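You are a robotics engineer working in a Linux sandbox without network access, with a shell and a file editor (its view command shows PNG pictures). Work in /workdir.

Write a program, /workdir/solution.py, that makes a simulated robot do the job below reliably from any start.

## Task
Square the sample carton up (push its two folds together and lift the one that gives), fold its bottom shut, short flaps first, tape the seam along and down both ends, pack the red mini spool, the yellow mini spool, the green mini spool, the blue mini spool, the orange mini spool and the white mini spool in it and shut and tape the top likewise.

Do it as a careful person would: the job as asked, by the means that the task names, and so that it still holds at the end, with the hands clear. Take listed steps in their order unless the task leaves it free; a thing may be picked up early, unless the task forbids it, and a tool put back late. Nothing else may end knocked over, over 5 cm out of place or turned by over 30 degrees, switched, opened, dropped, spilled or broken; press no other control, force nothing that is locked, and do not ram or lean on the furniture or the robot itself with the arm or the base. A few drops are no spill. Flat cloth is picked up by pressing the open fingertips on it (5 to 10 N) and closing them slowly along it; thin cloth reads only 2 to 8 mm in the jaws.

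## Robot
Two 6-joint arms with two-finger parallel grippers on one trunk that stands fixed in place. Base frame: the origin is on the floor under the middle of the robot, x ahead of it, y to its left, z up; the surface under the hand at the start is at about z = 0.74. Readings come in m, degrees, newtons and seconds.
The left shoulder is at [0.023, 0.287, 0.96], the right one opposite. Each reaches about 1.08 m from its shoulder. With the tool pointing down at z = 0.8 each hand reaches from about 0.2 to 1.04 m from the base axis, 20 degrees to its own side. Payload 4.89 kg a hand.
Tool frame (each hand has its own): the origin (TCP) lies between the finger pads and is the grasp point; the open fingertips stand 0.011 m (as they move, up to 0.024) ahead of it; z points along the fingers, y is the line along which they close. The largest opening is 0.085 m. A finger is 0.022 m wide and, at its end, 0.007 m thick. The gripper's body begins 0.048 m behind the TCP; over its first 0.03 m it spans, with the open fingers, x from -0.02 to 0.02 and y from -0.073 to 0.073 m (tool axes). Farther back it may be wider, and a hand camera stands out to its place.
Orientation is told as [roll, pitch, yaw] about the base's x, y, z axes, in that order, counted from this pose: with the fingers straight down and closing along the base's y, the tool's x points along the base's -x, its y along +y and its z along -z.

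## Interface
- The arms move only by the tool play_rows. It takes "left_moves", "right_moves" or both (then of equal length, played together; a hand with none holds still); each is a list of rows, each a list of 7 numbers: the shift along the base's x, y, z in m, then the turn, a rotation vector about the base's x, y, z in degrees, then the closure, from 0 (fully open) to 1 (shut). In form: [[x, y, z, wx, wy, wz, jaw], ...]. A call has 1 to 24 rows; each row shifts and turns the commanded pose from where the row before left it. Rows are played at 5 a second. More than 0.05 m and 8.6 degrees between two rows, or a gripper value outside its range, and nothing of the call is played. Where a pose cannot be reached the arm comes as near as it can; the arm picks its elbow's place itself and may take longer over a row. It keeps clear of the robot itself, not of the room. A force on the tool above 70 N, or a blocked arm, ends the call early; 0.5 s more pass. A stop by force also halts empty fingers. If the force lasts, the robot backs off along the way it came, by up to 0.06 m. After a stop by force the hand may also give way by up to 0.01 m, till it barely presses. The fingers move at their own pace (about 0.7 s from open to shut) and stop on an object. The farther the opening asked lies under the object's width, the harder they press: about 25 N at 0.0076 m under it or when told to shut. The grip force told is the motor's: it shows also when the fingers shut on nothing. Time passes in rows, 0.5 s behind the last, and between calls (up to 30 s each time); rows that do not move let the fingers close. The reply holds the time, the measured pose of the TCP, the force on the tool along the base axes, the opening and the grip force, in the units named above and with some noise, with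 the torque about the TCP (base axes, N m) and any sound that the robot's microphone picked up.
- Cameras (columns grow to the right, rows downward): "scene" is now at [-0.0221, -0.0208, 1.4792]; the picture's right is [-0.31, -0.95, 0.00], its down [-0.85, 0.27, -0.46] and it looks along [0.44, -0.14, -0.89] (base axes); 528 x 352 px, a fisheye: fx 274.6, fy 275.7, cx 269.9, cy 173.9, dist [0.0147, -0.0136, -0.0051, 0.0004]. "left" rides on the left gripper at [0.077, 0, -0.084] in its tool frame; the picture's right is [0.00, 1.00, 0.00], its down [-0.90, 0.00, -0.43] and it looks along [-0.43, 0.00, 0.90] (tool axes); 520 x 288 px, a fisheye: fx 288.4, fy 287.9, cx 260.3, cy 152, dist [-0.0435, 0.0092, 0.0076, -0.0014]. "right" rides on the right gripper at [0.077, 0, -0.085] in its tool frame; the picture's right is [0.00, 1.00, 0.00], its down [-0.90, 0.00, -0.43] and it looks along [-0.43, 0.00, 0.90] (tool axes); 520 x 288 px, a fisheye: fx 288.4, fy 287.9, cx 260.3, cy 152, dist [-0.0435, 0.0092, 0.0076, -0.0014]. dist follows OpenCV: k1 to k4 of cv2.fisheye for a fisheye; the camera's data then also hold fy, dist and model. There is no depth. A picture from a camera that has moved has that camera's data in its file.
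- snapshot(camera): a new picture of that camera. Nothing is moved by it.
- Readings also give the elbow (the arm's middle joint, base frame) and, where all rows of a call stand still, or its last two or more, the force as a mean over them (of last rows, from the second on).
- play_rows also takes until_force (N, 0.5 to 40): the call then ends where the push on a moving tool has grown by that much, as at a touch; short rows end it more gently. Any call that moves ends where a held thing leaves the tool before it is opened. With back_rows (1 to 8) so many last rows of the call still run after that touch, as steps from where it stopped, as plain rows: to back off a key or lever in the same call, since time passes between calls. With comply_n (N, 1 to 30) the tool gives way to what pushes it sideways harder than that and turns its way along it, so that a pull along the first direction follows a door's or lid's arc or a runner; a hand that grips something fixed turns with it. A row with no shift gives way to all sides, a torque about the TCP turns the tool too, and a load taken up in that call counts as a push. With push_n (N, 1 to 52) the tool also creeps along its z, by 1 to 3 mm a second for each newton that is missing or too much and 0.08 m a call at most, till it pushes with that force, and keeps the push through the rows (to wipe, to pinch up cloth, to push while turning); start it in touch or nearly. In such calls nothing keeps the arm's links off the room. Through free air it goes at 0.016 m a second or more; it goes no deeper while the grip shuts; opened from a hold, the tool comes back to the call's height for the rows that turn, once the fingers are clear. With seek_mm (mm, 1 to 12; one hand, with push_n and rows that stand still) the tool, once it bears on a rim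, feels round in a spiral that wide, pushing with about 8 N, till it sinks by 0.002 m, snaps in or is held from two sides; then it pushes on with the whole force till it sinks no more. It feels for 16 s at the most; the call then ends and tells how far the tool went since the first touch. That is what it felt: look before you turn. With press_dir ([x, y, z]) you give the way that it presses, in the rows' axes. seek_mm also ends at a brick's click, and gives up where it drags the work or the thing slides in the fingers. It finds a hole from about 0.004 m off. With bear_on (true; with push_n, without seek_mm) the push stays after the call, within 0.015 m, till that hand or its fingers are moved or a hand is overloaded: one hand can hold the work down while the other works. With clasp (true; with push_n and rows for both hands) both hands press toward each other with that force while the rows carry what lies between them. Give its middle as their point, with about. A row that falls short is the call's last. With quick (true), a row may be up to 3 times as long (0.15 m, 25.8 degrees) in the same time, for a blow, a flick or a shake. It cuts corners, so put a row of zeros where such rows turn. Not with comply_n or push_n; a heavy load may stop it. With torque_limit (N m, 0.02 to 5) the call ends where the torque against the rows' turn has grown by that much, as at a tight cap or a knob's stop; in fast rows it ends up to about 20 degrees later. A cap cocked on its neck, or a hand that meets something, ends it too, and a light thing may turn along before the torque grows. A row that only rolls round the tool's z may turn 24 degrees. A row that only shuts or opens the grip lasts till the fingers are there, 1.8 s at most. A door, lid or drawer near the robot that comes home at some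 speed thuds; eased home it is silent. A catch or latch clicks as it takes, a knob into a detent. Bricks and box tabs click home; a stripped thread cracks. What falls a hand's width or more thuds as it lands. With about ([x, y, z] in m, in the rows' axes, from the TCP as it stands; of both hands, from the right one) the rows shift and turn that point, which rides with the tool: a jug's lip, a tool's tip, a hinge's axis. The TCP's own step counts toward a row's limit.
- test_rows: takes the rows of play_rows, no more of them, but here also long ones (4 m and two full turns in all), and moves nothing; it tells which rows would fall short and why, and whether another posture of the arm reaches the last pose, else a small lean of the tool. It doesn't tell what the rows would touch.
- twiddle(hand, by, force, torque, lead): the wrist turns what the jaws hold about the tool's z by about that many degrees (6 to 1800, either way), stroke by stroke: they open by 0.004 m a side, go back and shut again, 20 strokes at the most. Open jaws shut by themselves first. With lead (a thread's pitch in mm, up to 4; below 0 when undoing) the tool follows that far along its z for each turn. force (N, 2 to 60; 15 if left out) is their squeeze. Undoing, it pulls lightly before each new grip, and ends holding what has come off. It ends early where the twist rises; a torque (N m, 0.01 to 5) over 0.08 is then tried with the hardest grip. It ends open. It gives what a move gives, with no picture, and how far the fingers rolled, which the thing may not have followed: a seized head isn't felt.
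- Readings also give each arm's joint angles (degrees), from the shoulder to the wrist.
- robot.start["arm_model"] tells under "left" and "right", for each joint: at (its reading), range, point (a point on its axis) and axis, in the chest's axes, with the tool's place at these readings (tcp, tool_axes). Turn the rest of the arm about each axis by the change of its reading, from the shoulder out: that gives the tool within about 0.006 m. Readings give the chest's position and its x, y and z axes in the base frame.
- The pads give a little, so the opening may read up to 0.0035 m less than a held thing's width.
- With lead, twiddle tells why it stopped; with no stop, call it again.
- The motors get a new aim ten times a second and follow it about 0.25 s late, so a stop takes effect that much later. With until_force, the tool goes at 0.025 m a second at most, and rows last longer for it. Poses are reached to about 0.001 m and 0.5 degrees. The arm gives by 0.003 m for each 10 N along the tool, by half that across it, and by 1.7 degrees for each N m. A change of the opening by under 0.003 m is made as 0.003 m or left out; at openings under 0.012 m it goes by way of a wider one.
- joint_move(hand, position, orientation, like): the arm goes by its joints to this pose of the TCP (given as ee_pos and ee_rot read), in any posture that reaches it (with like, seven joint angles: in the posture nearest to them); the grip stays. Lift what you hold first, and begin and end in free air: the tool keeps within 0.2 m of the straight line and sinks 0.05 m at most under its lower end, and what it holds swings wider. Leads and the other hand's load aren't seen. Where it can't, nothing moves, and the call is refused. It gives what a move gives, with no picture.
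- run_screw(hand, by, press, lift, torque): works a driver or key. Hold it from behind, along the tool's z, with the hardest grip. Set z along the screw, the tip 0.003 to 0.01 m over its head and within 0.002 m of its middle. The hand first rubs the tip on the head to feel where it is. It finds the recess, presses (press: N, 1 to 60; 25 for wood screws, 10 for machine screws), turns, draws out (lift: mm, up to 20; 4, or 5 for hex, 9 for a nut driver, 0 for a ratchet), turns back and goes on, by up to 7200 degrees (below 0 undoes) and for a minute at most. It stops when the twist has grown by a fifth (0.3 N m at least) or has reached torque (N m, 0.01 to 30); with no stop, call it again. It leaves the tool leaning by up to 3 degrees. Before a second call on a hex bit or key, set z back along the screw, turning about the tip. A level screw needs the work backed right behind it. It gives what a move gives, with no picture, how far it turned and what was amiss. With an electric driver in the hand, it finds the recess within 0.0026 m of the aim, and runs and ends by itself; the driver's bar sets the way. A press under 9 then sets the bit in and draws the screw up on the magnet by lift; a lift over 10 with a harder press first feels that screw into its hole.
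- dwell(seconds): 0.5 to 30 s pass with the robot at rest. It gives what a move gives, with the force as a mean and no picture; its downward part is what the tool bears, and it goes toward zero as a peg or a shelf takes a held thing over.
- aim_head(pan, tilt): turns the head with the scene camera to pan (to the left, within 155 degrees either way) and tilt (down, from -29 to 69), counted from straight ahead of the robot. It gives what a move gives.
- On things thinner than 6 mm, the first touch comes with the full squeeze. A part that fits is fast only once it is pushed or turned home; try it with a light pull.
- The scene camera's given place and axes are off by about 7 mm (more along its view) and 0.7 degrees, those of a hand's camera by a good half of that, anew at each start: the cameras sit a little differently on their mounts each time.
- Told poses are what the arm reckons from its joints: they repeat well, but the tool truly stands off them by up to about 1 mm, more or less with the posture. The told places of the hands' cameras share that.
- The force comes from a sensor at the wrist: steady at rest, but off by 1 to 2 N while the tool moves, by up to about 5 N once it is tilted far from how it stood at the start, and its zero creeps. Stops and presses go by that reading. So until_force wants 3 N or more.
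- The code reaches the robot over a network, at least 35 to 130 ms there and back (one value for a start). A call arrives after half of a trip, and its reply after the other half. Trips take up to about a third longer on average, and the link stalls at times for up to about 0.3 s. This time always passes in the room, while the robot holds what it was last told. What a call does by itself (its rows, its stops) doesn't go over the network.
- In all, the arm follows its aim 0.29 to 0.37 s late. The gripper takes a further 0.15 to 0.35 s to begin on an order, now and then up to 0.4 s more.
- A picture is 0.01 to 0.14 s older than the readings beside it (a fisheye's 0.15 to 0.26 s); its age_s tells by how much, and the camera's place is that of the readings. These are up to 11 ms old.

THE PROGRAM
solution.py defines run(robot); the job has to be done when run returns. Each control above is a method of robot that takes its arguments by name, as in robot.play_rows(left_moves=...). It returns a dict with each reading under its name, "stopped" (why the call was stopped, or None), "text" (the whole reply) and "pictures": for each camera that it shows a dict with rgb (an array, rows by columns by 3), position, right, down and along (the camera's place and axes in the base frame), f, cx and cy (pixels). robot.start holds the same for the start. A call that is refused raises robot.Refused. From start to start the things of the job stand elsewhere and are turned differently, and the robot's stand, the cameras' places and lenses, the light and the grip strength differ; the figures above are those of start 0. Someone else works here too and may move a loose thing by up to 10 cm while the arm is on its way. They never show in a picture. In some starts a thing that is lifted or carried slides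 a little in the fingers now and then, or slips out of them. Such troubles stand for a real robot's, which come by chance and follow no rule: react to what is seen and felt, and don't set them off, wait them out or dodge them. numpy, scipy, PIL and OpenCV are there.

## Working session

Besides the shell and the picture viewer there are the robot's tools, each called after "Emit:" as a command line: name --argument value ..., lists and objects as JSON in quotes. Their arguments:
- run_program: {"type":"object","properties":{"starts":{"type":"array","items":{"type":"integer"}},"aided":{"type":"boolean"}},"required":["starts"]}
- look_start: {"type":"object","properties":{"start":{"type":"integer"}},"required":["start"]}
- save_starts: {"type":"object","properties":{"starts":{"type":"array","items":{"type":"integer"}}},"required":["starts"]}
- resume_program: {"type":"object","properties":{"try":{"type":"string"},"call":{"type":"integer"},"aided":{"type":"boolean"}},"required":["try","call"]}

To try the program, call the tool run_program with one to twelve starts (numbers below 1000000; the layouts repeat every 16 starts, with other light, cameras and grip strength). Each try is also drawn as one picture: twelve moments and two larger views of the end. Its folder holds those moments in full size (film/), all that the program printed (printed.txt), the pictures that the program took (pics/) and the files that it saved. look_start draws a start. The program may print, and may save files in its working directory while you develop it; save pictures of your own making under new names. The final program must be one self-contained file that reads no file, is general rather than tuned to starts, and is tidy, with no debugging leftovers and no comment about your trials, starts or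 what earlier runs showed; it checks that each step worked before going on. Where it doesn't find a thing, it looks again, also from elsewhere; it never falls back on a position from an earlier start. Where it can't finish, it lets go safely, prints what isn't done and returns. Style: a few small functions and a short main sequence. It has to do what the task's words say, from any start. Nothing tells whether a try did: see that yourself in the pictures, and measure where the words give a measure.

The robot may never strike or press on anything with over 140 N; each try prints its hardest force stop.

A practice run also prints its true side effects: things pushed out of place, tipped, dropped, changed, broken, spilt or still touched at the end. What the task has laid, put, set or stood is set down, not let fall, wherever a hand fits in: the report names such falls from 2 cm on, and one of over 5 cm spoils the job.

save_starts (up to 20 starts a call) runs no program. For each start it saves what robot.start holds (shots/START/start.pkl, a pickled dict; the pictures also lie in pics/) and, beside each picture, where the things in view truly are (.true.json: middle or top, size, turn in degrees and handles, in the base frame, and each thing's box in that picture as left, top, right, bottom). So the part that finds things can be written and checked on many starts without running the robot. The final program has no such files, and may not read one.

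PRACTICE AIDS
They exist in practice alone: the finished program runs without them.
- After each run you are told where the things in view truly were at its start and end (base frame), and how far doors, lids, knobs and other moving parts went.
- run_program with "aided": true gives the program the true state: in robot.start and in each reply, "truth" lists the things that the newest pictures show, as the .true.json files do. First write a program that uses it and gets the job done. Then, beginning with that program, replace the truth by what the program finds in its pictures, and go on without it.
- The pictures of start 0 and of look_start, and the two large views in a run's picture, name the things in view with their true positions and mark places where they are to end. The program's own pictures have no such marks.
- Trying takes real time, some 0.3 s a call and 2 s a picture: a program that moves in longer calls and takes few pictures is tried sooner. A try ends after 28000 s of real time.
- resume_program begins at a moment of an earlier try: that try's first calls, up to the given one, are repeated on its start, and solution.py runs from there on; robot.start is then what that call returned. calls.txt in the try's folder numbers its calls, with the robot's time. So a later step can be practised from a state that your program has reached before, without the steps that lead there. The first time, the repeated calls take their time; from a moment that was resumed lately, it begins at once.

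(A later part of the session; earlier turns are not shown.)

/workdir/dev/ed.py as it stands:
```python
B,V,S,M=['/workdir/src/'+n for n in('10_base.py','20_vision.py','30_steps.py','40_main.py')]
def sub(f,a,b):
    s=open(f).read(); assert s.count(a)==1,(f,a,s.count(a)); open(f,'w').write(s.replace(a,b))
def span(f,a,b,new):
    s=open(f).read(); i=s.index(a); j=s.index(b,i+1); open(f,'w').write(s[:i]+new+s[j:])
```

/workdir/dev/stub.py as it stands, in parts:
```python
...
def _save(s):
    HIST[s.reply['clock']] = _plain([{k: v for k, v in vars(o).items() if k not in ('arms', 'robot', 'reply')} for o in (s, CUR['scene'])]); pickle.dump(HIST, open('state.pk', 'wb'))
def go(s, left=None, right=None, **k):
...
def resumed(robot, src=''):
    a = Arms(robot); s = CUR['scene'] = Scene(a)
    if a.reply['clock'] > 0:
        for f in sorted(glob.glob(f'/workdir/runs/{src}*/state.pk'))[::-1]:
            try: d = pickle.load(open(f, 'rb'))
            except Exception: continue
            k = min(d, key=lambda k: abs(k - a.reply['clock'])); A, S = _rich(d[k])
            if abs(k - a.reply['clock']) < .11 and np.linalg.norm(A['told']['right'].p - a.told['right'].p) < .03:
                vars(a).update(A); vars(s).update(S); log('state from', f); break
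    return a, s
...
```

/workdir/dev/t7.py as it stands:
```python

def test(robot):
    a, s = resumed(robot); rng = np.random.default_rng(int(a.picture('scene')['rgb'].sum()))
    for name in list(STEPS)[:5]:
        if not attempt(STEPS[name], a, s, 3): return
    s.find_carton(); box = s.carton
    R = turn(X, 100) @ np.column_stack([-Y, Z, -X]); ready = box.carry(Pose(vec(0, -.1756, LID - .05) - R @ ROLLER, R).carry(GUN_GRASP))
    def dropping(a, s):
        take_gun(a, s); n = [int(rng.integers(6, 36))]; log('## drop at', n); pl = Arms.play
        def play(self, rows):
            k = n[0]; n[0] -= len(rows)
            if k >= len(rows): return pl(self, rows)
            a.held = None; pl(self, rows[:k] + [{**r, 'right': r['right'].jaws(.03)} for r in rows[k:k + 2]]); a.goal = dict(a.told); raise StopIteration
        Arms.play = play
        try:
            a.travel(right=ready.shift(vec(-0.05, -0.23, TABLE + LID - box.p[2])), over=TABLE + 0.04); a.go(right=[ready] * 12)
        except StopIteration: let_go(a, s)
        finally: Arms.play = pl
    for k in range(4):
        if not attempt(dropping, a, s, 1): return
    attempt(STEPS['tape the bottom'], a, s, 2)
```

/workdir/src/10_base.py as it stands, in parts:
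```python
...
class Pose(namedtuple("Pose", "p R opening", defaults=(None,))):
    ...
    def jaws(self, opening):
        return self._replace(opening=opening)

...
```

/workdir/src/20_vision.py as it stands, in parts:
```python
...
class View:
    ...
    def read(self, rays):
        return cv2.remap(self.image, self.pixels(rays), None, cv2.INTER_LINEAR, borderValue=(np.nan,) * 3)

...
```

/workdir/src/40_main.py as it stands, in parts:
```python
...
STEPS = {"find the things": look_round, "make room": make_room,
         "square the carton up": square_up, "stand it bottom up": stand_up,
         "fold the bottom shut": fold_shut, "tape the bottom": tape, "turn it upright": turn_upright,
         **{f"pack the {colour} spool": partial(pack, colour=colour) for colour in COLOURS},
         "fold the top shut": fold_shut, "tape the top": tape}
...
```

Emit:
run_program --starts '[8,4,10,13]' --aided true

```text
start 8: the program ran to its end; ended at 31 s after 14 calls; force stops 0; side effects: none; picture: runs/043_start8/film.png
truly, at the start (base frame, m): sample carton middle [0.725, -0.215, 0.742], turned -90.0 degrees; mini spool middle [0.602, 0.102, 0.759], turned 5.0 degrees; sample carton inside top [0.68, -0.215, 0.828], turned -90.0 degrees; mini spool middle [0.677, 0.169, 0.759], turned 82.0 degrees; mini spool middle [0.834, 0.042, 0.759], turned -109.0 degrees; mini spool middle [0.819, 0.137, 0.759], turned 52.0 degrees; mini spool middle [0.919, -0.021, 0.759], turned -143.0 degrees; mini spool middle [0.903, 0.124, 0.759], turned -7.0 degrees; sample carton left bottom flap middle [0.635, -0.18, 0.749], turned to 0.0 degrees (shut 90.0, open 0.0); sample carton front bottom flap middle [0.631, -0.215, 0.742], turned to 0.0 degrees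 (shut 90.0, open 0.0); sample carton left wall middle [0.725, -0.18, 0.749], turned to 2.0 degrees (shut 90.0, open 0.0); sample carton back bottom flap middle [0.631, -0.385, 0.752], turned to 0.0 degrees (shut 90.0, open 0.0); sample carton back wall middle [0.725, -0.385, 0.752], turned to 178.0 degrees (shut 90.0, open 0.0); sample carton left top flap middle [0.815, -0.18, 0.749], turned to 0.0 degrees (shut 90.0, open 0.0); sample carton front top flap middle [0.819, -0.215, 0.742], turned to 0.0 degrees (shut 90.0, open 0.0); sample carton back top flap middle [0.819, -0.385, 0.752], turned to 0.0 degrees (shut 90.0, open 0.0)
truly, at the end (base frame, m): sample carton middle [0.725, -0.215, 0.742], turned -90.0 degrees; mini spool middle [0.602, 0.102, 0.759], turned 5.0 degrees; sample carton inside top [0.68, -0.215, 0.828], turned -90.0 degrees; mini spool middle [0.677, 0.169, 0.759], turned 82.0 degrees; mini spool middle [0.834, 0.042, 0.759], turned -109.0 degrees; mini spool middle [0.819, 0.137, 0.759], turned 52.0 degrees; mini spool middle [0.919, -0.021, 0.759], turned -143.0 degrees; mini spool middle [0.903, 0.124, 0.759], turned -7.0 degrees; red tape gun middle [0.738, -0.638, 0.769], turned 5.0 degrees; sample carton left wall middle [0.725, -0.18, 0.749], turned to 2.0 degrees (shut 90.0, open 0.0); sample carton right wall middle [0.725, -0.42, 0.745], turned to 2.0 degrees (shut 90.0, open 0.0); sample carton left bottom flap middle [0.635, -0.18, 0.749], turned to 0.0 degrees (shut 90.0, open 0.0); sample carton left top flap middle [0.815, -0.18, 0.749], turned to 0.0 degrees (shut 90.0, open 0.0); sample carton right bottom flap middle [0.635, -0.42, 0.745], turned to -0.0 degrees (shut 90.0, open 0.0); sample carton back wall middle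 [0.725, -0.385, 0.752], turned to 178.0 degrees (shut 90.0, open 0.0); sample carton right top flap middle [0.815, -0.42, 0.745], turned to -0.0 degrees (shut 90.0, open 0.0)
truly, parts that move: sample carton left bottom flap turns from 90 (shut) to 0 (open) degrees: 0 at the start, 0 to 0 on the way, 0 at the end; sample carton front bottom flap turns from 90 (shut) to 0 (open) degrees: 0 at the start, 0 to 0 on the way, 0 at the end; sample carton left wall turns from 90 (shut) to 0 (open) degrees: 2 at the start, 2 to 2 on the way, 2 at the end; sample carton back bottom flap turns from 90 (shut) to 0 (open) degrees: 0 at the start, 0 to 0 on the way, 0 at the end; sample carton back wall turns from 90 (shut) to 0 (open) degrees: 178 at the start, 178 to 178 on the way, 178 at the end; sample carton left top flap turns from 90 (shut) to 0 (open) degrees: 0 at the start, 0 to 0 on the way, 0 at the end; sample carton front top flap turns from 90 (shut) to 0 (open) degrees: 0 at the start, 0 to 0 on the way, 0 at the end; sample carton back top flap turns from 90 (shut) to 0 (open) degrees: 0 at the start, 0 to 0 on the way, 0 at the end
EXC

start 4: the program ran to its end; ended at 47 s after 23 calls; force stops 0; side effects: none; picture: runs/043_start4/film.png
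truly, at the start (base frame, m): sample carton middle [0.675, -0.165, 0.742], turned -90.0 degrees; mini spool middle [0.729, 0.193, 0.759], turned 178.0 degrees; sample carton inside top [0.63, -0.165, 0.828], turned -90.0 degrees; mini spool middle [0.643, 0.21, 0.759], turned 109.0 degrees; mini spool middle [0.68, 0.03, 0.759], turned -90.0 degrees; mini spool middle [0.553, 0.123, 0.759], turned -72.0 degrees; mini spool middle [0.852, -0.004, 0.759], turned 62.0 degrees; mini spool middle [0.812, 0.164, 0.759], turned 75.0 degrees; sample carton front bottom flap middle [0.581, -0.165, 0.742], turned to 0.0 degrees (shut 90.0, open 0.0); sample carton left bottom flap middle [0.585, -0.13, 0.749], turned to 0.0 degrees (shut 90.0, open 0.0); sample carton left wall middle [0.675, -0.13, 0.749], turned to 2.0 degrees (shut 90.0, open 0.0); sample carton back bottom flap middle [0.581, -0.335, 0.752], turned to 0.0 degrees (shut 90.0, open 0.0); sample carton back wall middle [0.675, -0.335, 0.752], turned to 178.0 degrees (shut 90.0, open 0.0); sample carton front top flap middle [0.769, -0.165, 0.742], turned to 0.0 degrees (shut 90.0, open 0.0); sample carton left top flap middle [0.765, -0.13, 0.749], turned to 0.0 degrees (shut 90.0, open 0.0); sample carton back top flap middle [0.769, -0.335, 0.752], turned to 0.0 degrees (shut 90.0, open 0.0)
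truly, at the end (base frame, m): sample carton middle [0.675, -0.165, 0.742], turned -90.0 degrees; mini spool middle [0.729, 0.193, 0.759], turned 178.0 degrees; sample carton inside top [0.63, -0.165, 0.828], turned -90.0 degrees; mini spool middle [0.643, 0.21, 0.759], turned 109.0 degrees; mini spool middle [0.707, 0.054, 0.759], turned -90.0 degrees; mini spool middle [0.553, 0.123, 0.759], turned -72.0 degrees; mini spool middle [0.852, -0.004, 0.759], turned 62.0 degrees; mini spool middle [0.812, 0.164, 0.759], turned 75.0 degrees; red tape gun middle [0.689, -0.588, 0.769], turned 5.0 degrees; sample carton left wall middle [0.675, -0.13, 0.749], turned to 2.0 degrees (shut 90.0, open 0.0); sample carton right wall middle [0.675, -0.37, 0.745], turned to 2.0 degrees (shut 90.0, open 0.0); sample carton left bottom flap middle [0.585, -0.13, 0.749], turned to 0.0 degrees (shut 90.0, open 0.0); sample carton left top flap middle [0.765, -0.13, 0.749], turned to 0.0 degrees (shut 90.0, open 0.0); sample carton right top flap middle [0.765, -0.37, 0.745], turned to -0.0 degrees (shut 90.0, open 0.0); sample carton back wall middle [0.675, -0.335, 0.752], turned to 178.0 degrees (shut 90.0, open 0.0); sample carton right bottom flap middle [0.585, -0.37, 0.745], turned to -0.0 degrees (shut 90.0, open 0.0)
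truly, parts that move: sample carton front bottom flap turns from 90 (shut) to 0 (open) degrees: 0 at the start, 0 to 0 on the way, 0 at the end; sample carton left bottom flap turns from 90 (shut) to 0 (open) degrees: 0 at the start, 0 to 0 on the way, 0 at the end; sample carton left wall turns from 90 (shut) to 0 (open) degrees: 2 at the start, 2 to 2 on the way, 2 at the end; sample carton back bottom flap turns from 90 (shut) to 0 (open) degrees: 0 at the start, 0 to 0 on the way, 0 at the end; sample carton back wall turns from 90 (shut) to 0 (open) degrees: 178 at the start, 178 to 178 on the way, 178 at the end; sample carton front top flap turns from 90 (shut) to 0 (open) degrees: 0 at the start, 0 to 0 on the way, 0 at the end; sample carton left top flap turns from 90 (shut) to 0 (open) degrees: 0 at the start, 0 to 0 on the way, 0 at the end; sample carton back top flap turns from 90 (shut) to 0 (open) degrees: 0 at the start, 0 to 0 on the way, 0 at the end
EXC

start 10: the program ran to its end; ended at 60 s after 31 calls; force stops 0; side effects: none; picture: runs/043_start10/film.png
truly, at the start (base frame, m): sample carton middle [0.72, -0.079, 0.742], turned -84.0 degrees; mini spool middle [0.547, 0.117, 0.759], turned 57.0 degrees; sample carton inside top [0.675, -0.084, 0.828], turned -84.0 degrees; mini spool middle [0.864, 0.261, 0.759], turned -122.0 degrees; mini spool middle [0.676, 0.1, 0.759], turned 169.0 degrees; mini spool middle [0.751, 0.13, 0.759], turned 172.0 degrees; mini spool middle [0.838, 0.116, 0.759], turned -176.0 degrees; mini spool middle [0.66, 0.29, 0.759], turned -160.0 degrees; sample carton back bottom flap middle [0.645, -0.258, 0.752], turned to 0.0 degrees (shut 90.0, open 0.0); sample carton front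 bottom flap middle [0.626, -0.09, 0.742], turned to 0.0 degrees (shut 90.0, open 0.0); sample carton left bottom flap middle [0.626, -0.054, 0.749], turned to 0.0 degrees (shut 90.0, open 0.0); sample carton back wall middle [0.738, -0.248, 0.752], turned to 178.0 degrees (shut 90.0, open 0.0); sample carton left wall middle [0.716, -0.045, 0.749], turned to 2.0 degrees (shut 90.0, open 0.0); sample carton back top flap middle [0.831, -0.238, 0.752], turned to 0.0 degrees (shut 90.0, open 0.0)
truly, at the end (base frame, m): sample carton middle [0.72, -0.079, 0.742], turned -84.0 degrees; mini spool middle [0.547, 0.117, 0.759], turned 57.0 degrees; sample carton inside top [0.675, -0.084, 0.828], turned -84.0 degrees; mini spool middle [0.864, 0.261, 0.759], turned -122.0 degrees; mini spool middle [0.677, 0.186, 0.759], turned 169.0 degrees; mini spool middle [0.747, 0.146, 0.759], turned 172.0 degrees; mini spool middle [0.838, 0.116, 0.759], turned -176.0 degrees; mini spool middle [0.66, 0.29, 0.759], turned -160.0 degrees; red tape gun middle [0.689, -0.488, 0.769], turned 5.0 degrees; sample carton left wall middle [0.716, -0.045, 0.749], turned to 2.0 degrees (shut 90.0, open 0.0); sample carton right wall middle [0.742, -0.283, 0.745], turned to 2.0 degrees (shut 90.0, open 0.0); sample carton left bottom flap middle [0.626, -0.054, 0.749], turned to 0.0 degrees (shut 90.0, open 0.0); sample carton left top flap middle [0.805, -0.035, 0.749], turned to 0.0 degrees (shut 90.0, open 0.0); sample carton right bottom flap middle [0.652, -0.293, 0.745], turned to -0.0 degrees (shut 90.0, open 0.0); sample carton back wall middle [0.738, -0.248, 0.752], turned to 178.0 degrees (shut 90.0, open 0.0); sample carton right top flap middle [0.831, -0.274, 0.745], turned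 to -0.0 degrees (shut 90.0, open 0.0)
truly, parts that move: sample carton back bottom flap turns from 90 (shut) to 0 (open) degrees: 0 at the start, 0 to 0 on the way, 0 at the end; sample carton front bottom flap turns from 90 (shut) to 0 (open) degrees: 0 at the start, 0 to 0 on the way, 0 at the end; sample carton left bottom flap turns from 90 (shut) to 0 (open) degrees: 0 at the start, 0 to 0 on the way, 0 at the end; sample carton back wall turns from 90 (shut) to 0 (open) degrees: 178 at the start, 178 to 178 on the way, 178 at the end; sample carton left wall turns from 90 (shut) to 0 (open) degrees: 2 at the start, 2 to 2 on the way, 2 at the end; sample carton back top flap turns from 90 (shut) to 0 (open) degrees: 0 at the start, 0 to 0 on the way, 0 at the end; sample carton left top flap turns from 90 (shut) to 0 (open) degrees: 0 at the start, 0 to 0 on the way, 0 at the end; sample carton front top flap turns from 90 (shut) to 0 (open) degrees: 0 at the start, 0 to 0 on the way, 0 at the end
EXC

start 13: the program ran to its end; ended at 100 s after 45 calls; force stops 0; side effects: none; picture: runs/043_start13/film.png
truly, at the start (base frame, m): sample carton middle [0.728, -0.187, 0.742], turned -82.0 degrees; mini spool middle [0.712, 0.269, 0.759], turned -101.0 degrees; sample carton inside top [0.684, -0.193, 0.828], turned -82.0 degrees; mini spool middle [0.646, 0.018, 0.759], turned -133.0 degrees; mini spool middle [0.746, 0.056, 0.759], turned -79.0 degrees; mini spool middle [0.799, 0.185, 0.759], turned 144.0 degrees; mini spool middle [0.832, 0.019, 0.759], turned 27.0 degrees; mini spool middle [0.92, 0.147, 0.759], turned 59.0 degrees; sample carton left bottom flap middle [0.635, -0.165, 0.749], turned to 0.0 degrees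 (shut 90.0, open 0.0); sample carton front bottom flap middle [0.636, -0.2, 0.742], turned to 0.0 degrees (shut 90.0, open 0.0); sample carton left wall middle [0.724, -0.152, 0.749], turned to 2.0 degrees (shut 90.0, open 0.0); sample carton back bottom flap middle [0.659, -0.368, 0.752], turned to 0.0 degrees (shut 90.0, open 0.0); sample carton back wall middle [0.752, -0.355, 0.752], turned to 178.0 degrees (shut 90.0, open 0.0); sample carton left top flap middle [0.813, -0.14, 0.749], turned to 0.0 degrees (shut 90.0, open 0.0); sample carton front top flap middle [0.821, -0.174, 0.742], turned to 0.0 degrees (shut 90.0, open 0.0)
truly, at the end (base frame, m): sample carton middle [0.728, -0.187, 0.742], turned -82.0 degrees; mini spool middle [0.712, 0.269, 0.759], turned -101.0 degrees; sample carton inside top [0.684, -0.193, 0.828], turned -82.0 degrees; mini spool middle [0.644, 0.086, 0.759], turned -132.0 degrees; mini spool middle [0.746, 0.056, 0.759], turned -79.0 degrees; mini spool middle [0.799, 0.185, 0.759], turned 144.0 degrees; mini spool middle [0.832, 0.019, 0.759], turned 27.0 degrees; mini spool middle [0.92, 0.147, 0.759], turned 59.0 degrees; red tape gun middle [0.782, -0.613, 0.769], turned 7.0 degrees; sample carton left wall middle [0.724, -0.152, 0.749], turned to 2.0 degrees (shut 90.0, open 0.0); sample carton right wall middle [0.756, -0.39, 0.745], turned to 2.0 degrees (shut 90.0, open 0.0); sample carton left bottom flap middle [0.635, -0.165, 0.749], turned to 0.0 degrees (shut 90.0, open 0.0); sample carton left top flap middle [0.813, -0.14, 0.749], turned to 0.0 degrees (shut 90.0, open 0.0); sample carton right bottom flap middle [0.667, -0.402, 0.745], turned to -0.0 degrees (shut 90.0, open 0.0); sample carton back wall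 middle [0.752, -0.355, 0.752], turned to 178.0 degrees (shut 90.0, open 0.0); sample carton right top flap middle [0.845, -0.378, 0.745], turned to -0.0 degrees (shut 90.0, open 0.0)
truly, parts that move: sample carton left bottom flap turns from 90 (shut) to 0 (open) degrees: 0 at the start, 0 to 0 on the way, 0 at the end; sample carton front bottom flap turns from 90 (shut) to 0 (open) degrees: 0 at the start, 0 to 0 on the way, 0 at the end; sample carton left wall turns from 90 (shut) to 0 (open) degrees: 2 at the start, 2 to 2 on the way, 2 at the end; sample carton back bottom flap turns from 90 (shut) to 0 (open) degrees: 0 at the start, 0 to 0 on the way, 0 at the end; sample carton back wall turns from 90 (shut) to 0 (open) degrees: 178 at the start, 178 to 178 on the way, 178 at the end; sample carton left top flap turns from 90 (shut) to 0 (open) degrees: 0 at the start, 0 to 0 on the way, 0 at the end; sample carton front top flap turns from 90 (shut) to 0 (open) degrees: 0 at the start, 0 to 0 on the way, 0 at the end; sample carton back top flap turns from 90 (shut) to 0 (open) degrees: 0 at the start, 0 to 0 on the way, 0 at the end
Trouble: the right hand lost what it carried
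EXC
```

```bash
cd /workdir && tail -3 runs/043_start8/log.txt | cut -c1-200; sed -i "s/('arms', 'robot', 'reply')/('arms', 'robot', 'reply', 'carton_view')/; s/vars(s).update(S); log/vars(s).update(S); a.held = a.held and Load(*a.held); log/" dev/stub.py; dev/sec 043_13 'take_gun' '## square' 130 | sed 's/lw=2 ton[^g]*//'; dev/build t7
```

```text
                                                                                                                                             ~~~~~~~~~~~^^^^^^^^^^^^^^^^^^^^^^^^^^^^^^
_pickle.PicklingError: Can't pickle <class '<run_path>.View'>: import of module '<run_path>' failed

40.1 take_gun.tr r[737 -590 870] e[-1 0 2] F[-1 0 -1] o85 
 # p009_gun_under_hand gun[0.695, -0.592, 0.769] y7 t0 mid[ 0.74 -0.271 0.747]
 fit [ 0.6962 -0.5913 0.769 ] h6.2 d[5 3 0][ 0. 0. -0.2] s0.64
42.9 grip_hand. r[742 -587 768] e[0 0 -1] F[-1 1 -2] o50 
44.4 grip_hand.gr r[742 -587 769] e[0 0 0] F[-1 1 -1] o22 
 ! stopped 46.1 stopped in row 4 (right hand): the held thing left the tool; the commanded pose is now the measured one
46.1 take_gun.sh r[742 -587 819] e[0 0 0] F[-1 1 -2] o0 
 !! 46.1 Trouble('the right hand lost what it carried')
47.5 let_go.gr l[644 86 837] e[0 0 0] F[0 0 -1] o82 
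49.0 let_go. l[630 86 886] e[0 0 0] F[1 0 -1] o82 
50.5 let_go.gr r[742 -587 818] e[0 0 0] F[-1 1 -2] o30 
52.1 let_go. r[707 -591 855] e[0 -1 1] F[-1 0 -1] o30 
60.0 let_go.pa l[501 449 1080] e[1 -1 0] F[0 0 -1] o85 r[500 -450 1080] e[0 0 0] F[0 0 0] o85 
## make room 60.0
66.9 take_gun.tr r[742 -585 870] e[0 1 1] F[-1 0 -1] o85 
 # p010_gun_under_hand ton[0.728, -0.187, 0.742] y-82 t0 gun[0.695, -0.594, 0.769] y8 t0 mid[ 0.74 -0.271 0.747]
 fit [ 0.6951 -0.5932 0.769 ] h6.9 d[-1 -2 0][0. 0. 0.7] s0.64
69.7 grip_hand. r[741 -588 770] e[0 0 0] F[-1 1 -2] o50 
71.9 grip_hand.gr r[741 -588 769] e[0 0 0] F[-1 1 -2] o22 
73.4 take_gun.sh r[741 -588 819] e[0 0 0] F[-1 0 -6] o22 
75.1 set_down.tr r[738 -637 819] e[0 -1 0] F[-1 1 -5] o22 
77.5 set_down. r[738 -636 769] e[0 1 0] F[-1 0 -5] o22 
78.8 set_down.re r[738 -636 769] e[0 1 0] F[-1 1 -1] o50 
79.9 set_down.sh r[737 -636 839] e[0 1 0] F[-1 0 -1] o50 
```

Emit:
run_program --starts '[8,4,1]' --aided true

```text
start 8: the program ran to its end; ended at 244 s after 75 calls; force stops 0; side effects: sample carton back bottom is still touched; sample carton front bottom is still touched; picture: runs/044_start8/film.png
truly, at the start (base frame, m): sample carton middle [0.725, -0.215, 0.742], turned -90.0 degrees; mini spool middle [0.602, 0.102, 0.759], turned 5.0 degrees; sample carton inside top [0.68, -0.215, 0.828], turned -90.0 degrees; mini spool middle [0.677, 0.169, 0.759], turned 82.0 degrees; mini spool middle [0.834, 0.042, 0.759], turned -109.0 degrees; mini spool middle [0.819, 0.137, 0.759], turned 52.0 degrees; mini spool middle [0.919, -0.021, 0.759], turned -143.0 degrees; mini spool middle [0.903, 0.124, 0.759], turned -7.0 degrees; sample carton left bottom flap middle [0.635, -0.18,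 0.749], turned to 0.0 degrees (shut 90.0, open 0.0); sample carton front bottom flap middle [0.631, -0.215, 0.742], turned to 0.0 degrees (shut 90.0, open 0.0); sample carton left wall middle [0.725, -0.18, 0.749], turned to 2.0 degrees (shut 90.0, open 0.0); sample carton back bottom flap middle [0.631, -0.385, 0.752], turned to 0.0 degrees (shut 90.0, open 0.0); sample carton back wall middle [0.725, -0.385, 0.752], turned to 178.0 degrees (shut 90.0, open 0.0); sample carton left top flap middle [0.815, -0.18, 0.749], turned to 0.0 degrees (shut 90.0, open 0.0); sample carton front top flap middle [0.819, -0.215, 0.742], turned to 0.0 degrees (shut 90.0, open 0.0); sample carton back top flap middle [0.819, -0.385, 0.752], turned to 0.0 degrees (shut 90.0, open 0.0)
truly, at the end (base frame, m): sample carton middle [0.628, -0.321, 0.876], turned -35.0 degrees; mini spool middle [0.602, 0.102, 0.759], turned 5.0 degrees; sample carton inside top [0.678, -0.251, 0.921], turned -35.0 degrees; mini spool middle [0.677, 0.169, 0.759], turned 82.0 degrees; mini spool middle [0.834, 0.042, 0.759], turned -109.0 degrees; mini spool middle [0.819, 0.137, 0.759], turned 52.0 degrees; mini spool middle [0.919, -0.021, 0.759], turned -143.0 degrees; mini spool middle [0.903, 0.124, 0.759], turned -7.0 degrees; sample carton left bottom flap middle [0.612, -0.202, 0.923], turned to 90.0 degrees (shut 90.0, open 0.0); sample carton left wall middle [0.576, -0.179, 0.876], turned to 91.9 degrees (shut 90.0, open 0.0); sample carton back bottom flap middle [0.698, -0.212, 0.927], turned to 90.3 degrees (shut 90.0, open 0.0); sample carton front bottom flap middle [0.653, -0.286, 0.927], turned to 90.3 degrees (shut 90.0, open 0.0); sample carton back wall middle [0.723, -0.176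, 0.876], turned to 88.1 degrees (shut 90.0, open 0.0); sample carton right bottom flap middle [0.739, -0.295, 0.923], turned to 90.0 degrees (shut 90.0, open 0.0); sample carton left top flap middle [0.576, -0.179, 0.786], turned to 0.0 degrees (shut 90.0, open 0.0); sample carton front top flap middle [0.628, -0.322, 0.783], turned to -0.6 degrees (shut 90.0, open 0.0)
truly, parts that move: sample carton left bottom flap turns from 90 (shut) to 0 (open) degrees: 0 at the start, 0 to 90 on the way, 90 at the end; sample carton front bottom flap turns from 90 (shut) to 0 (open) degrees: 0 at the start, -1.5 to 90.3 on the way, 90.3 at the end; sample carton left wall turns from 90 (shut) to 0 (open) degrees: 2 at the start, 2 to 132.2 on the way, 91.9 at the end; sample carton back bottom flap turns from 90 (shut) to 0 (open) degrees: 0 at the start, -0.5 to 90.3 on the way, 90.3 at the end; sample carton back wall turns from 90 (shut) to 0 (open) degrees: 178 at the start, 47.8 to 178 on the way, 88.1 at the end; sample carton left top flap turns from 90 (shut) to 0 (open) degrees: 0 at the start, 0 to 0 on the way, 0 at the end; sample carton front top flap turns from 90 (shut) to 0 (open) degrees: 0 at the start, -0.6 to 0.9 on the way, -0.6 at the end; sample carton back top flap turns from 90 (shut) to 0 (open) degrees: 0 at the start, 0 to 2.1 on the way, 2.1 at the end
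Trouble: the rows must be a list of 1 to 24 entries

start 4: the program ran to its end; ended at 251 s after 85 calls; force stops 0; side effects: sample carton back bottom is still touched; sample carton front bottom is still touched; picture: runs/044_start4/film.png
truly, at the start (base frame, m): sample carton middle [0.675, -0.165, 0.742], turned -90.0 degrees; mini spool middle [0.729, 0.193, 0.759], turned 178.0 degrees; sample carton inside top [0.63, -0.165, 0.828], turned -90.0 degrees; mini spool middle [0.643, 0.21, 0.759], turned 109.0 degrees; mini spool middle [0.68, 0.03, 0.759], turned -90.0 degrees; mini spool middle [0.553, 0.123, 0.759], turned -72.0 degrees; mini spool middle [0.852, -0.004, 0.759], turned 62.0 degrees; mini spool middle [0.812, 0.164, 0.759], turned 75.0 degrees; sample carton front bottom flap middle [0.581, -0.165, 0.742], turned to 0.0 degrees (shut 90.0, open 0.0); sample carton left bottom flap middle [0.585, -0.13, 0.749], turned to 0.0 degrees (shut 90.0, open 0.0); sample carton left wall middle [0.675, -0.13, 0.749], turned to 2.0 degrees (shut 90.0, open 0.0); sample carton back bottom flap middle [0.581, -0.335, 0.752], turned to 0.0 degrees (shut 90.0, open 0.0); sample carton back wall middle [0.675, -0.335, 0.752], turned to 178.0 degrees (shut 90.0, open 0.0); sample carton front top flap middle [0.769, -0.165, 0.742], turned to 0.0 degrees (shut 90.0, open 0.0); sample carton left top flap middle [0.765, -0.13, 0.749], turned to 0.0 degrees (shut 90.0, open 0.0); sample carton back top flap middle [0.769, -0.335, 0.752], turned to 0.0 degrees (shut 90.0, open 0.0)
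truly, at the end (base frame, m): sample carton middle [0.634, -0.316, 0.876], turned -34.0 degrees; mini spool middle [0.729, 0.193, 0.759], turned 178.0 degrees; sample carton inside top [0.683, -0.244, 0.921], turned -34.0 degrees; mini spool middle [0.643, 0.21, 0.759], turned 109.0 degrees; mini spool middle [0.708, 0.054, 0.759], turned -90.0 degrees; mini spool middle [0.553, 0.123, 0.759], turned -72.0 degrees; mini spool middle [0.852, -0.004, 0.759], turned 62.0 degrees; mini spool middle [0.812, 0.164, 0.759], turned 75.0 degrees; sample carton left bottom flap middle [0.616, -0.197, 0.923], turned to 90.0 degrees (shut 90.0, open 0.0); sample carton left wall middle [0.58, -0.174, 0.876], turned to 91.9 degrees (shut 90.0, open 0.0); sample carton back bottom flap middle [0.702, -0.205, 0.927], turned to 90.3 degrees (shut 90.0, open 0.0); sample carton front bottom flap middle [0.658, -0.28, 0.927], turned to 90.3 degrees (shut 90.0, open 0.0); sample carton back wall middle [0.727, -0.169, 0.876], turned to 88.1 degrees (shut 90.0, open 0.0); sample carton left top flap middle [0.58, -0.174, 0.786], turned to 0.0 degrees (shut 90.0, open 0.0); sample carton right bottom flap middle [0.745, -0.288, 0.923], turned to 90.0 degrees (shut 90.0, open 0.0); sample carton back top flap middle [0.726, -0.17, 0.783], turned to 1.9 degrees (shut 90.0, open 0.0)
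truly, parts that move: sample carton front bottom flap turns from 90 (shut) to 0 (open) degrees: 0 at the start, -1.5 to 90.3 on the way, 90.3 at the end; sample carton left bottom flap turns from 90 (shut) to 0 (open) degrees: 0 at the start, 0 to 91.7 on the way, 90 at the end; sample carton left wall turns from 90 (shut) to 0 (open) degrees: 2 at the start, 2 to 131.7 on the way, 91.9 at the end; sample carton back bottom flap turns from 90 (shut) to 0 (open) degrees: 0 at the start, -0.1 to 90.3 on the way, 90.3 at the end; sample carton back wall turns from 90 (shut) to 0 (open) degrees: 178 at the start, 48.3 to 178 on the way, 88.1 at the end; sample carton front top flap turns from 90 (shut) to 0 (open) degrees: 0 at the start, -0.7 to 1.4 on the way, 0.1 at the end; sample carton left top flap turns from 90 (shut) to 0 (open) degrees: 0 at the start, 0 to 0 on the way, 0 at the end; sample carton back top flap turns from 90 (shut) to 0 (open) degrees: 0 at the start, 0 to 1.9 on the way, 1.9 at the end
Trouble: the rows must be a list of 1 to 24 entries

start 1: the program ran to its end; ended at 300 s after 103 calls; force stops 0; side effects: sample carton back bottom is still touched; sample carton front bottom is still touched; picture: runs/044_start1/film.png
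truly, at the start (base frame, m): sample carton middle [0.771, -0.141, 0.742], turned -80.0 degrees; mini spool middle [0.918, 0.221, 0.759], turned 174.0 degrees; sample carton inside top [0.727, -0.149, 0.828], turned -80.0 degrees; mini spool middle [0.921, 0.087, 0.759], turned -79.0 degrees; mini spool middle [0.827, 0.043, 0.759], turned -96.0 degrees; mini spool middle [0.832, 0.123, 0.759], turned 74.0 degrees; mini spool middle [0.712, 0.044, 0.759], turned 175.0 degrees; mini spool middle [0.801, 0.268, 0.759], turned -12.0 degrees; sample carton left bottom flap middle [0.677, -0.122, 0.749], turned to 0.0 degrees (shut 90.0, open 0.0); sample carton front bottom flap middle [0.679, -0.157, 0.742], turned to 0.0 degrees (shut 90.0, open 0.0); sample carton back bottom flap middle [0.708, -0.324, 0.752], turned to 0.0 degrees (shut 90.0, open 0.0); sample carton left wall middle [0.765, -0.106, 0.749], turned to 2.0 degrees (shut 90.0, open 0.0); sample carton back wall middle [0.801, -0.308, 0.752], turned to 178.0 degrees (shut 90.0, open 0.0); sample carton left top flap middle [0.854, -0.091, 0.749], turned to 0.0 degrees (shut 90.0, open 0.0); sample carton front top flap middle [0.864, -0.125, 0.742], turned to 0.0 degrees (shut 90.0, open 0.0)
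truly, at the end (base frame, m): sample carton middle [0.708, -0.286, 0.876], turned -35.0 degrees; mini spool middle [0.918, 0.221, 0.759], turned 174.0 degrees; sample carton inside top [0.758, -0.215, 0.921], turned -35.0 degrees; mini spool middle [0.921, 0.087, 0.759], turned -79.0 degrees; mini spool middle [0.747, 0.124, 0.759], turned -96.0 degrees; mini spool middle [0.832, 0.123, 0.759], turned 74.0 degrees; mini spool middle [0.678, 0.164, 0.759], turned 175.0 degrees; mini spool middle [0.801, 0.268, 0.759], turned -12.0 degrees; sample carton left bottom flap middle [0.692, -0.167, 0.923], turned to 90.0 degrees (shut 90.0, open 0.0); sample carton left wall middle [0.656, -0.143, 0.876], turned to 91.8 degrees (shut 90.0, open 0.0); sample carton back bottom flap middle [0.779, -0.176, 0.927], turned to 90.3 degrees (shut 90.0, open 0.0); sample carton front bottom flap middle [0.733, -0.251, 0.927], turned to 90.3 degrees (shut 90.0, open 0.0); sample carton back wall middle [0.804, -0.141, 0.876], turned to 88.2 degrees (shut 90.0, open 0.0); sample carton left top flap middle [0.656, -0.143, 0.786], turned to -0.0 degrees (shut 90.0, open 0.0); sample carton back top flap middle [0.803, -0.142, 0.783], turned to 1.5 degrees (shut 90.0, open 0.0); sample carton front top flap middle [0.708, -0.286, 0.783], turned to 0.1 degrees (shut 90.0, open 0.0)
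truly, parts that move: sample carton left bottom flap turns from 90 (shut) to 0 (open) degrees: 0 at the start, 0 to 91 on the way, 90 at the end; sample carton front bottom flap turns from 90 (shut) to 0 (open) degrees: 0 at the start, -1.5 to 90.3 on the way, 90.3 at the end; sample carton back bottom flap turns from 90 (shut) to 0 (open) degrees: 0 at the start, -0.3 to 90.3 on the way, 90.3 at the end; sample carton left wall turns from 90 (shut) to 0 (open) degrees: 2 at the start, 2 to 131.8 on the way, 91.8 at the end; sample carton back wall turns from 90 (shut) to 0 (open) degrees: 178 at the start, 48.2 to 178 on the way, 88.2 at the end; sample carton left top flap turns from 90 (shut) to 0 (open) degrees: 0 at the start, 0 to 0 on the way, -0 at the end; sample carton front top flap turns from 90 (shut) to 0 (open) degrees: 0 at the start, -0.2 to 1.5 on the way, 0.1 at the end; sample carton back top flap turns from 90 (shut) to 0 (open) degrees: 0 at the start, 0 to 1.5 on the way, 1.5 at the end
Trouble: the rows must be a list of 1 to 24 entries
```

```bash
cd /workdir && python3 - <<'E'
exec(open('/workdir/dev/ed.py').read())
T='/workdir/dev/t7.py'
sub(T,"pl(self, rows[:k] + [{**r, 'right': r['right'].jaws(.03)} for r in rows[k:k + 2]])","pl(self, rows[:k] + [{**r, 'right': r['right'].jaws(.03)} for r in rows[k:k + 2]])")
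sub(T,"    for name in list(STEPS)[:5]:","    for name in list(STEPS)[:5 * (not a.on_lid)]:")
E
tail -8 runs/044_start8/log.txt | cut -c1-140; for s in 8 4 1; do grep -n look_at runs/044_start$s/log.txt | tail -1 | cut -c1-30; tail -9 runs/044_start$s/calls.txt | cut -c1-50 | tr '\n' ';'; echo; done
```

```text
230.0 grip_hand.gr r[691 -660 769] e[-1 0 0] F[-1 -1 -2] o22 
231.6 take_gun.sh r[691 -660 818] e[0 0 -1] F[0 -1 -6] o22 
## drop at [20]
237.5 dropping.tr r[769 -637 916] e[0 0 0] F[1 -2 -3] o29 
237.5 let_go.gr r[769 -637 916] e[0 0 0] F[1 -2 -3] o29 
239.1 let_go.gr r[769 -637 916] e[1 0 -1] F[1 -3 -2] o37 
240.7 let_go. r[745 -660 954] e[0 0 0] F[1 -2 -1] o37 
244.3 let_go.pa r[500 -450 1080] e[0 0 0] F[0 0 -1] o85 
129:214.9 look_at.st r[671 -42
66 224.8 s play_rows;67 225.0 s snapshot;68 227.7 s play_rows;69 230.0 s play_rows;70 231.6 s play_rows;71 237.5 s play_rows;72 239.1 s play_rows;73 240.7 s play_rows;74 244.3 s play_rows;
140:221.8 look_at.st r[671 -41
76 231.5 s snapshot;77 234.0 s play_rows;78 235.5 s play_rows;79 236.9 s play_rows;80 242.4 s play_rows;81 244.2 s play_rows;82 245.5 s play_rows;83 247.8 s play_rows;84 250.8 s play_rows;
159:267.6 look_at.st r[752 -38
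94 278.3 s snapshot;95 280.9 s play_rows;96 282.4 s play_rows;97 283.9 s play_rows;98 289.6 s play_rows;99 292.7 s play_rows;100 294.1 s play_rows;101 295.6 s play_rows;102 300.1 s play_rows;
```

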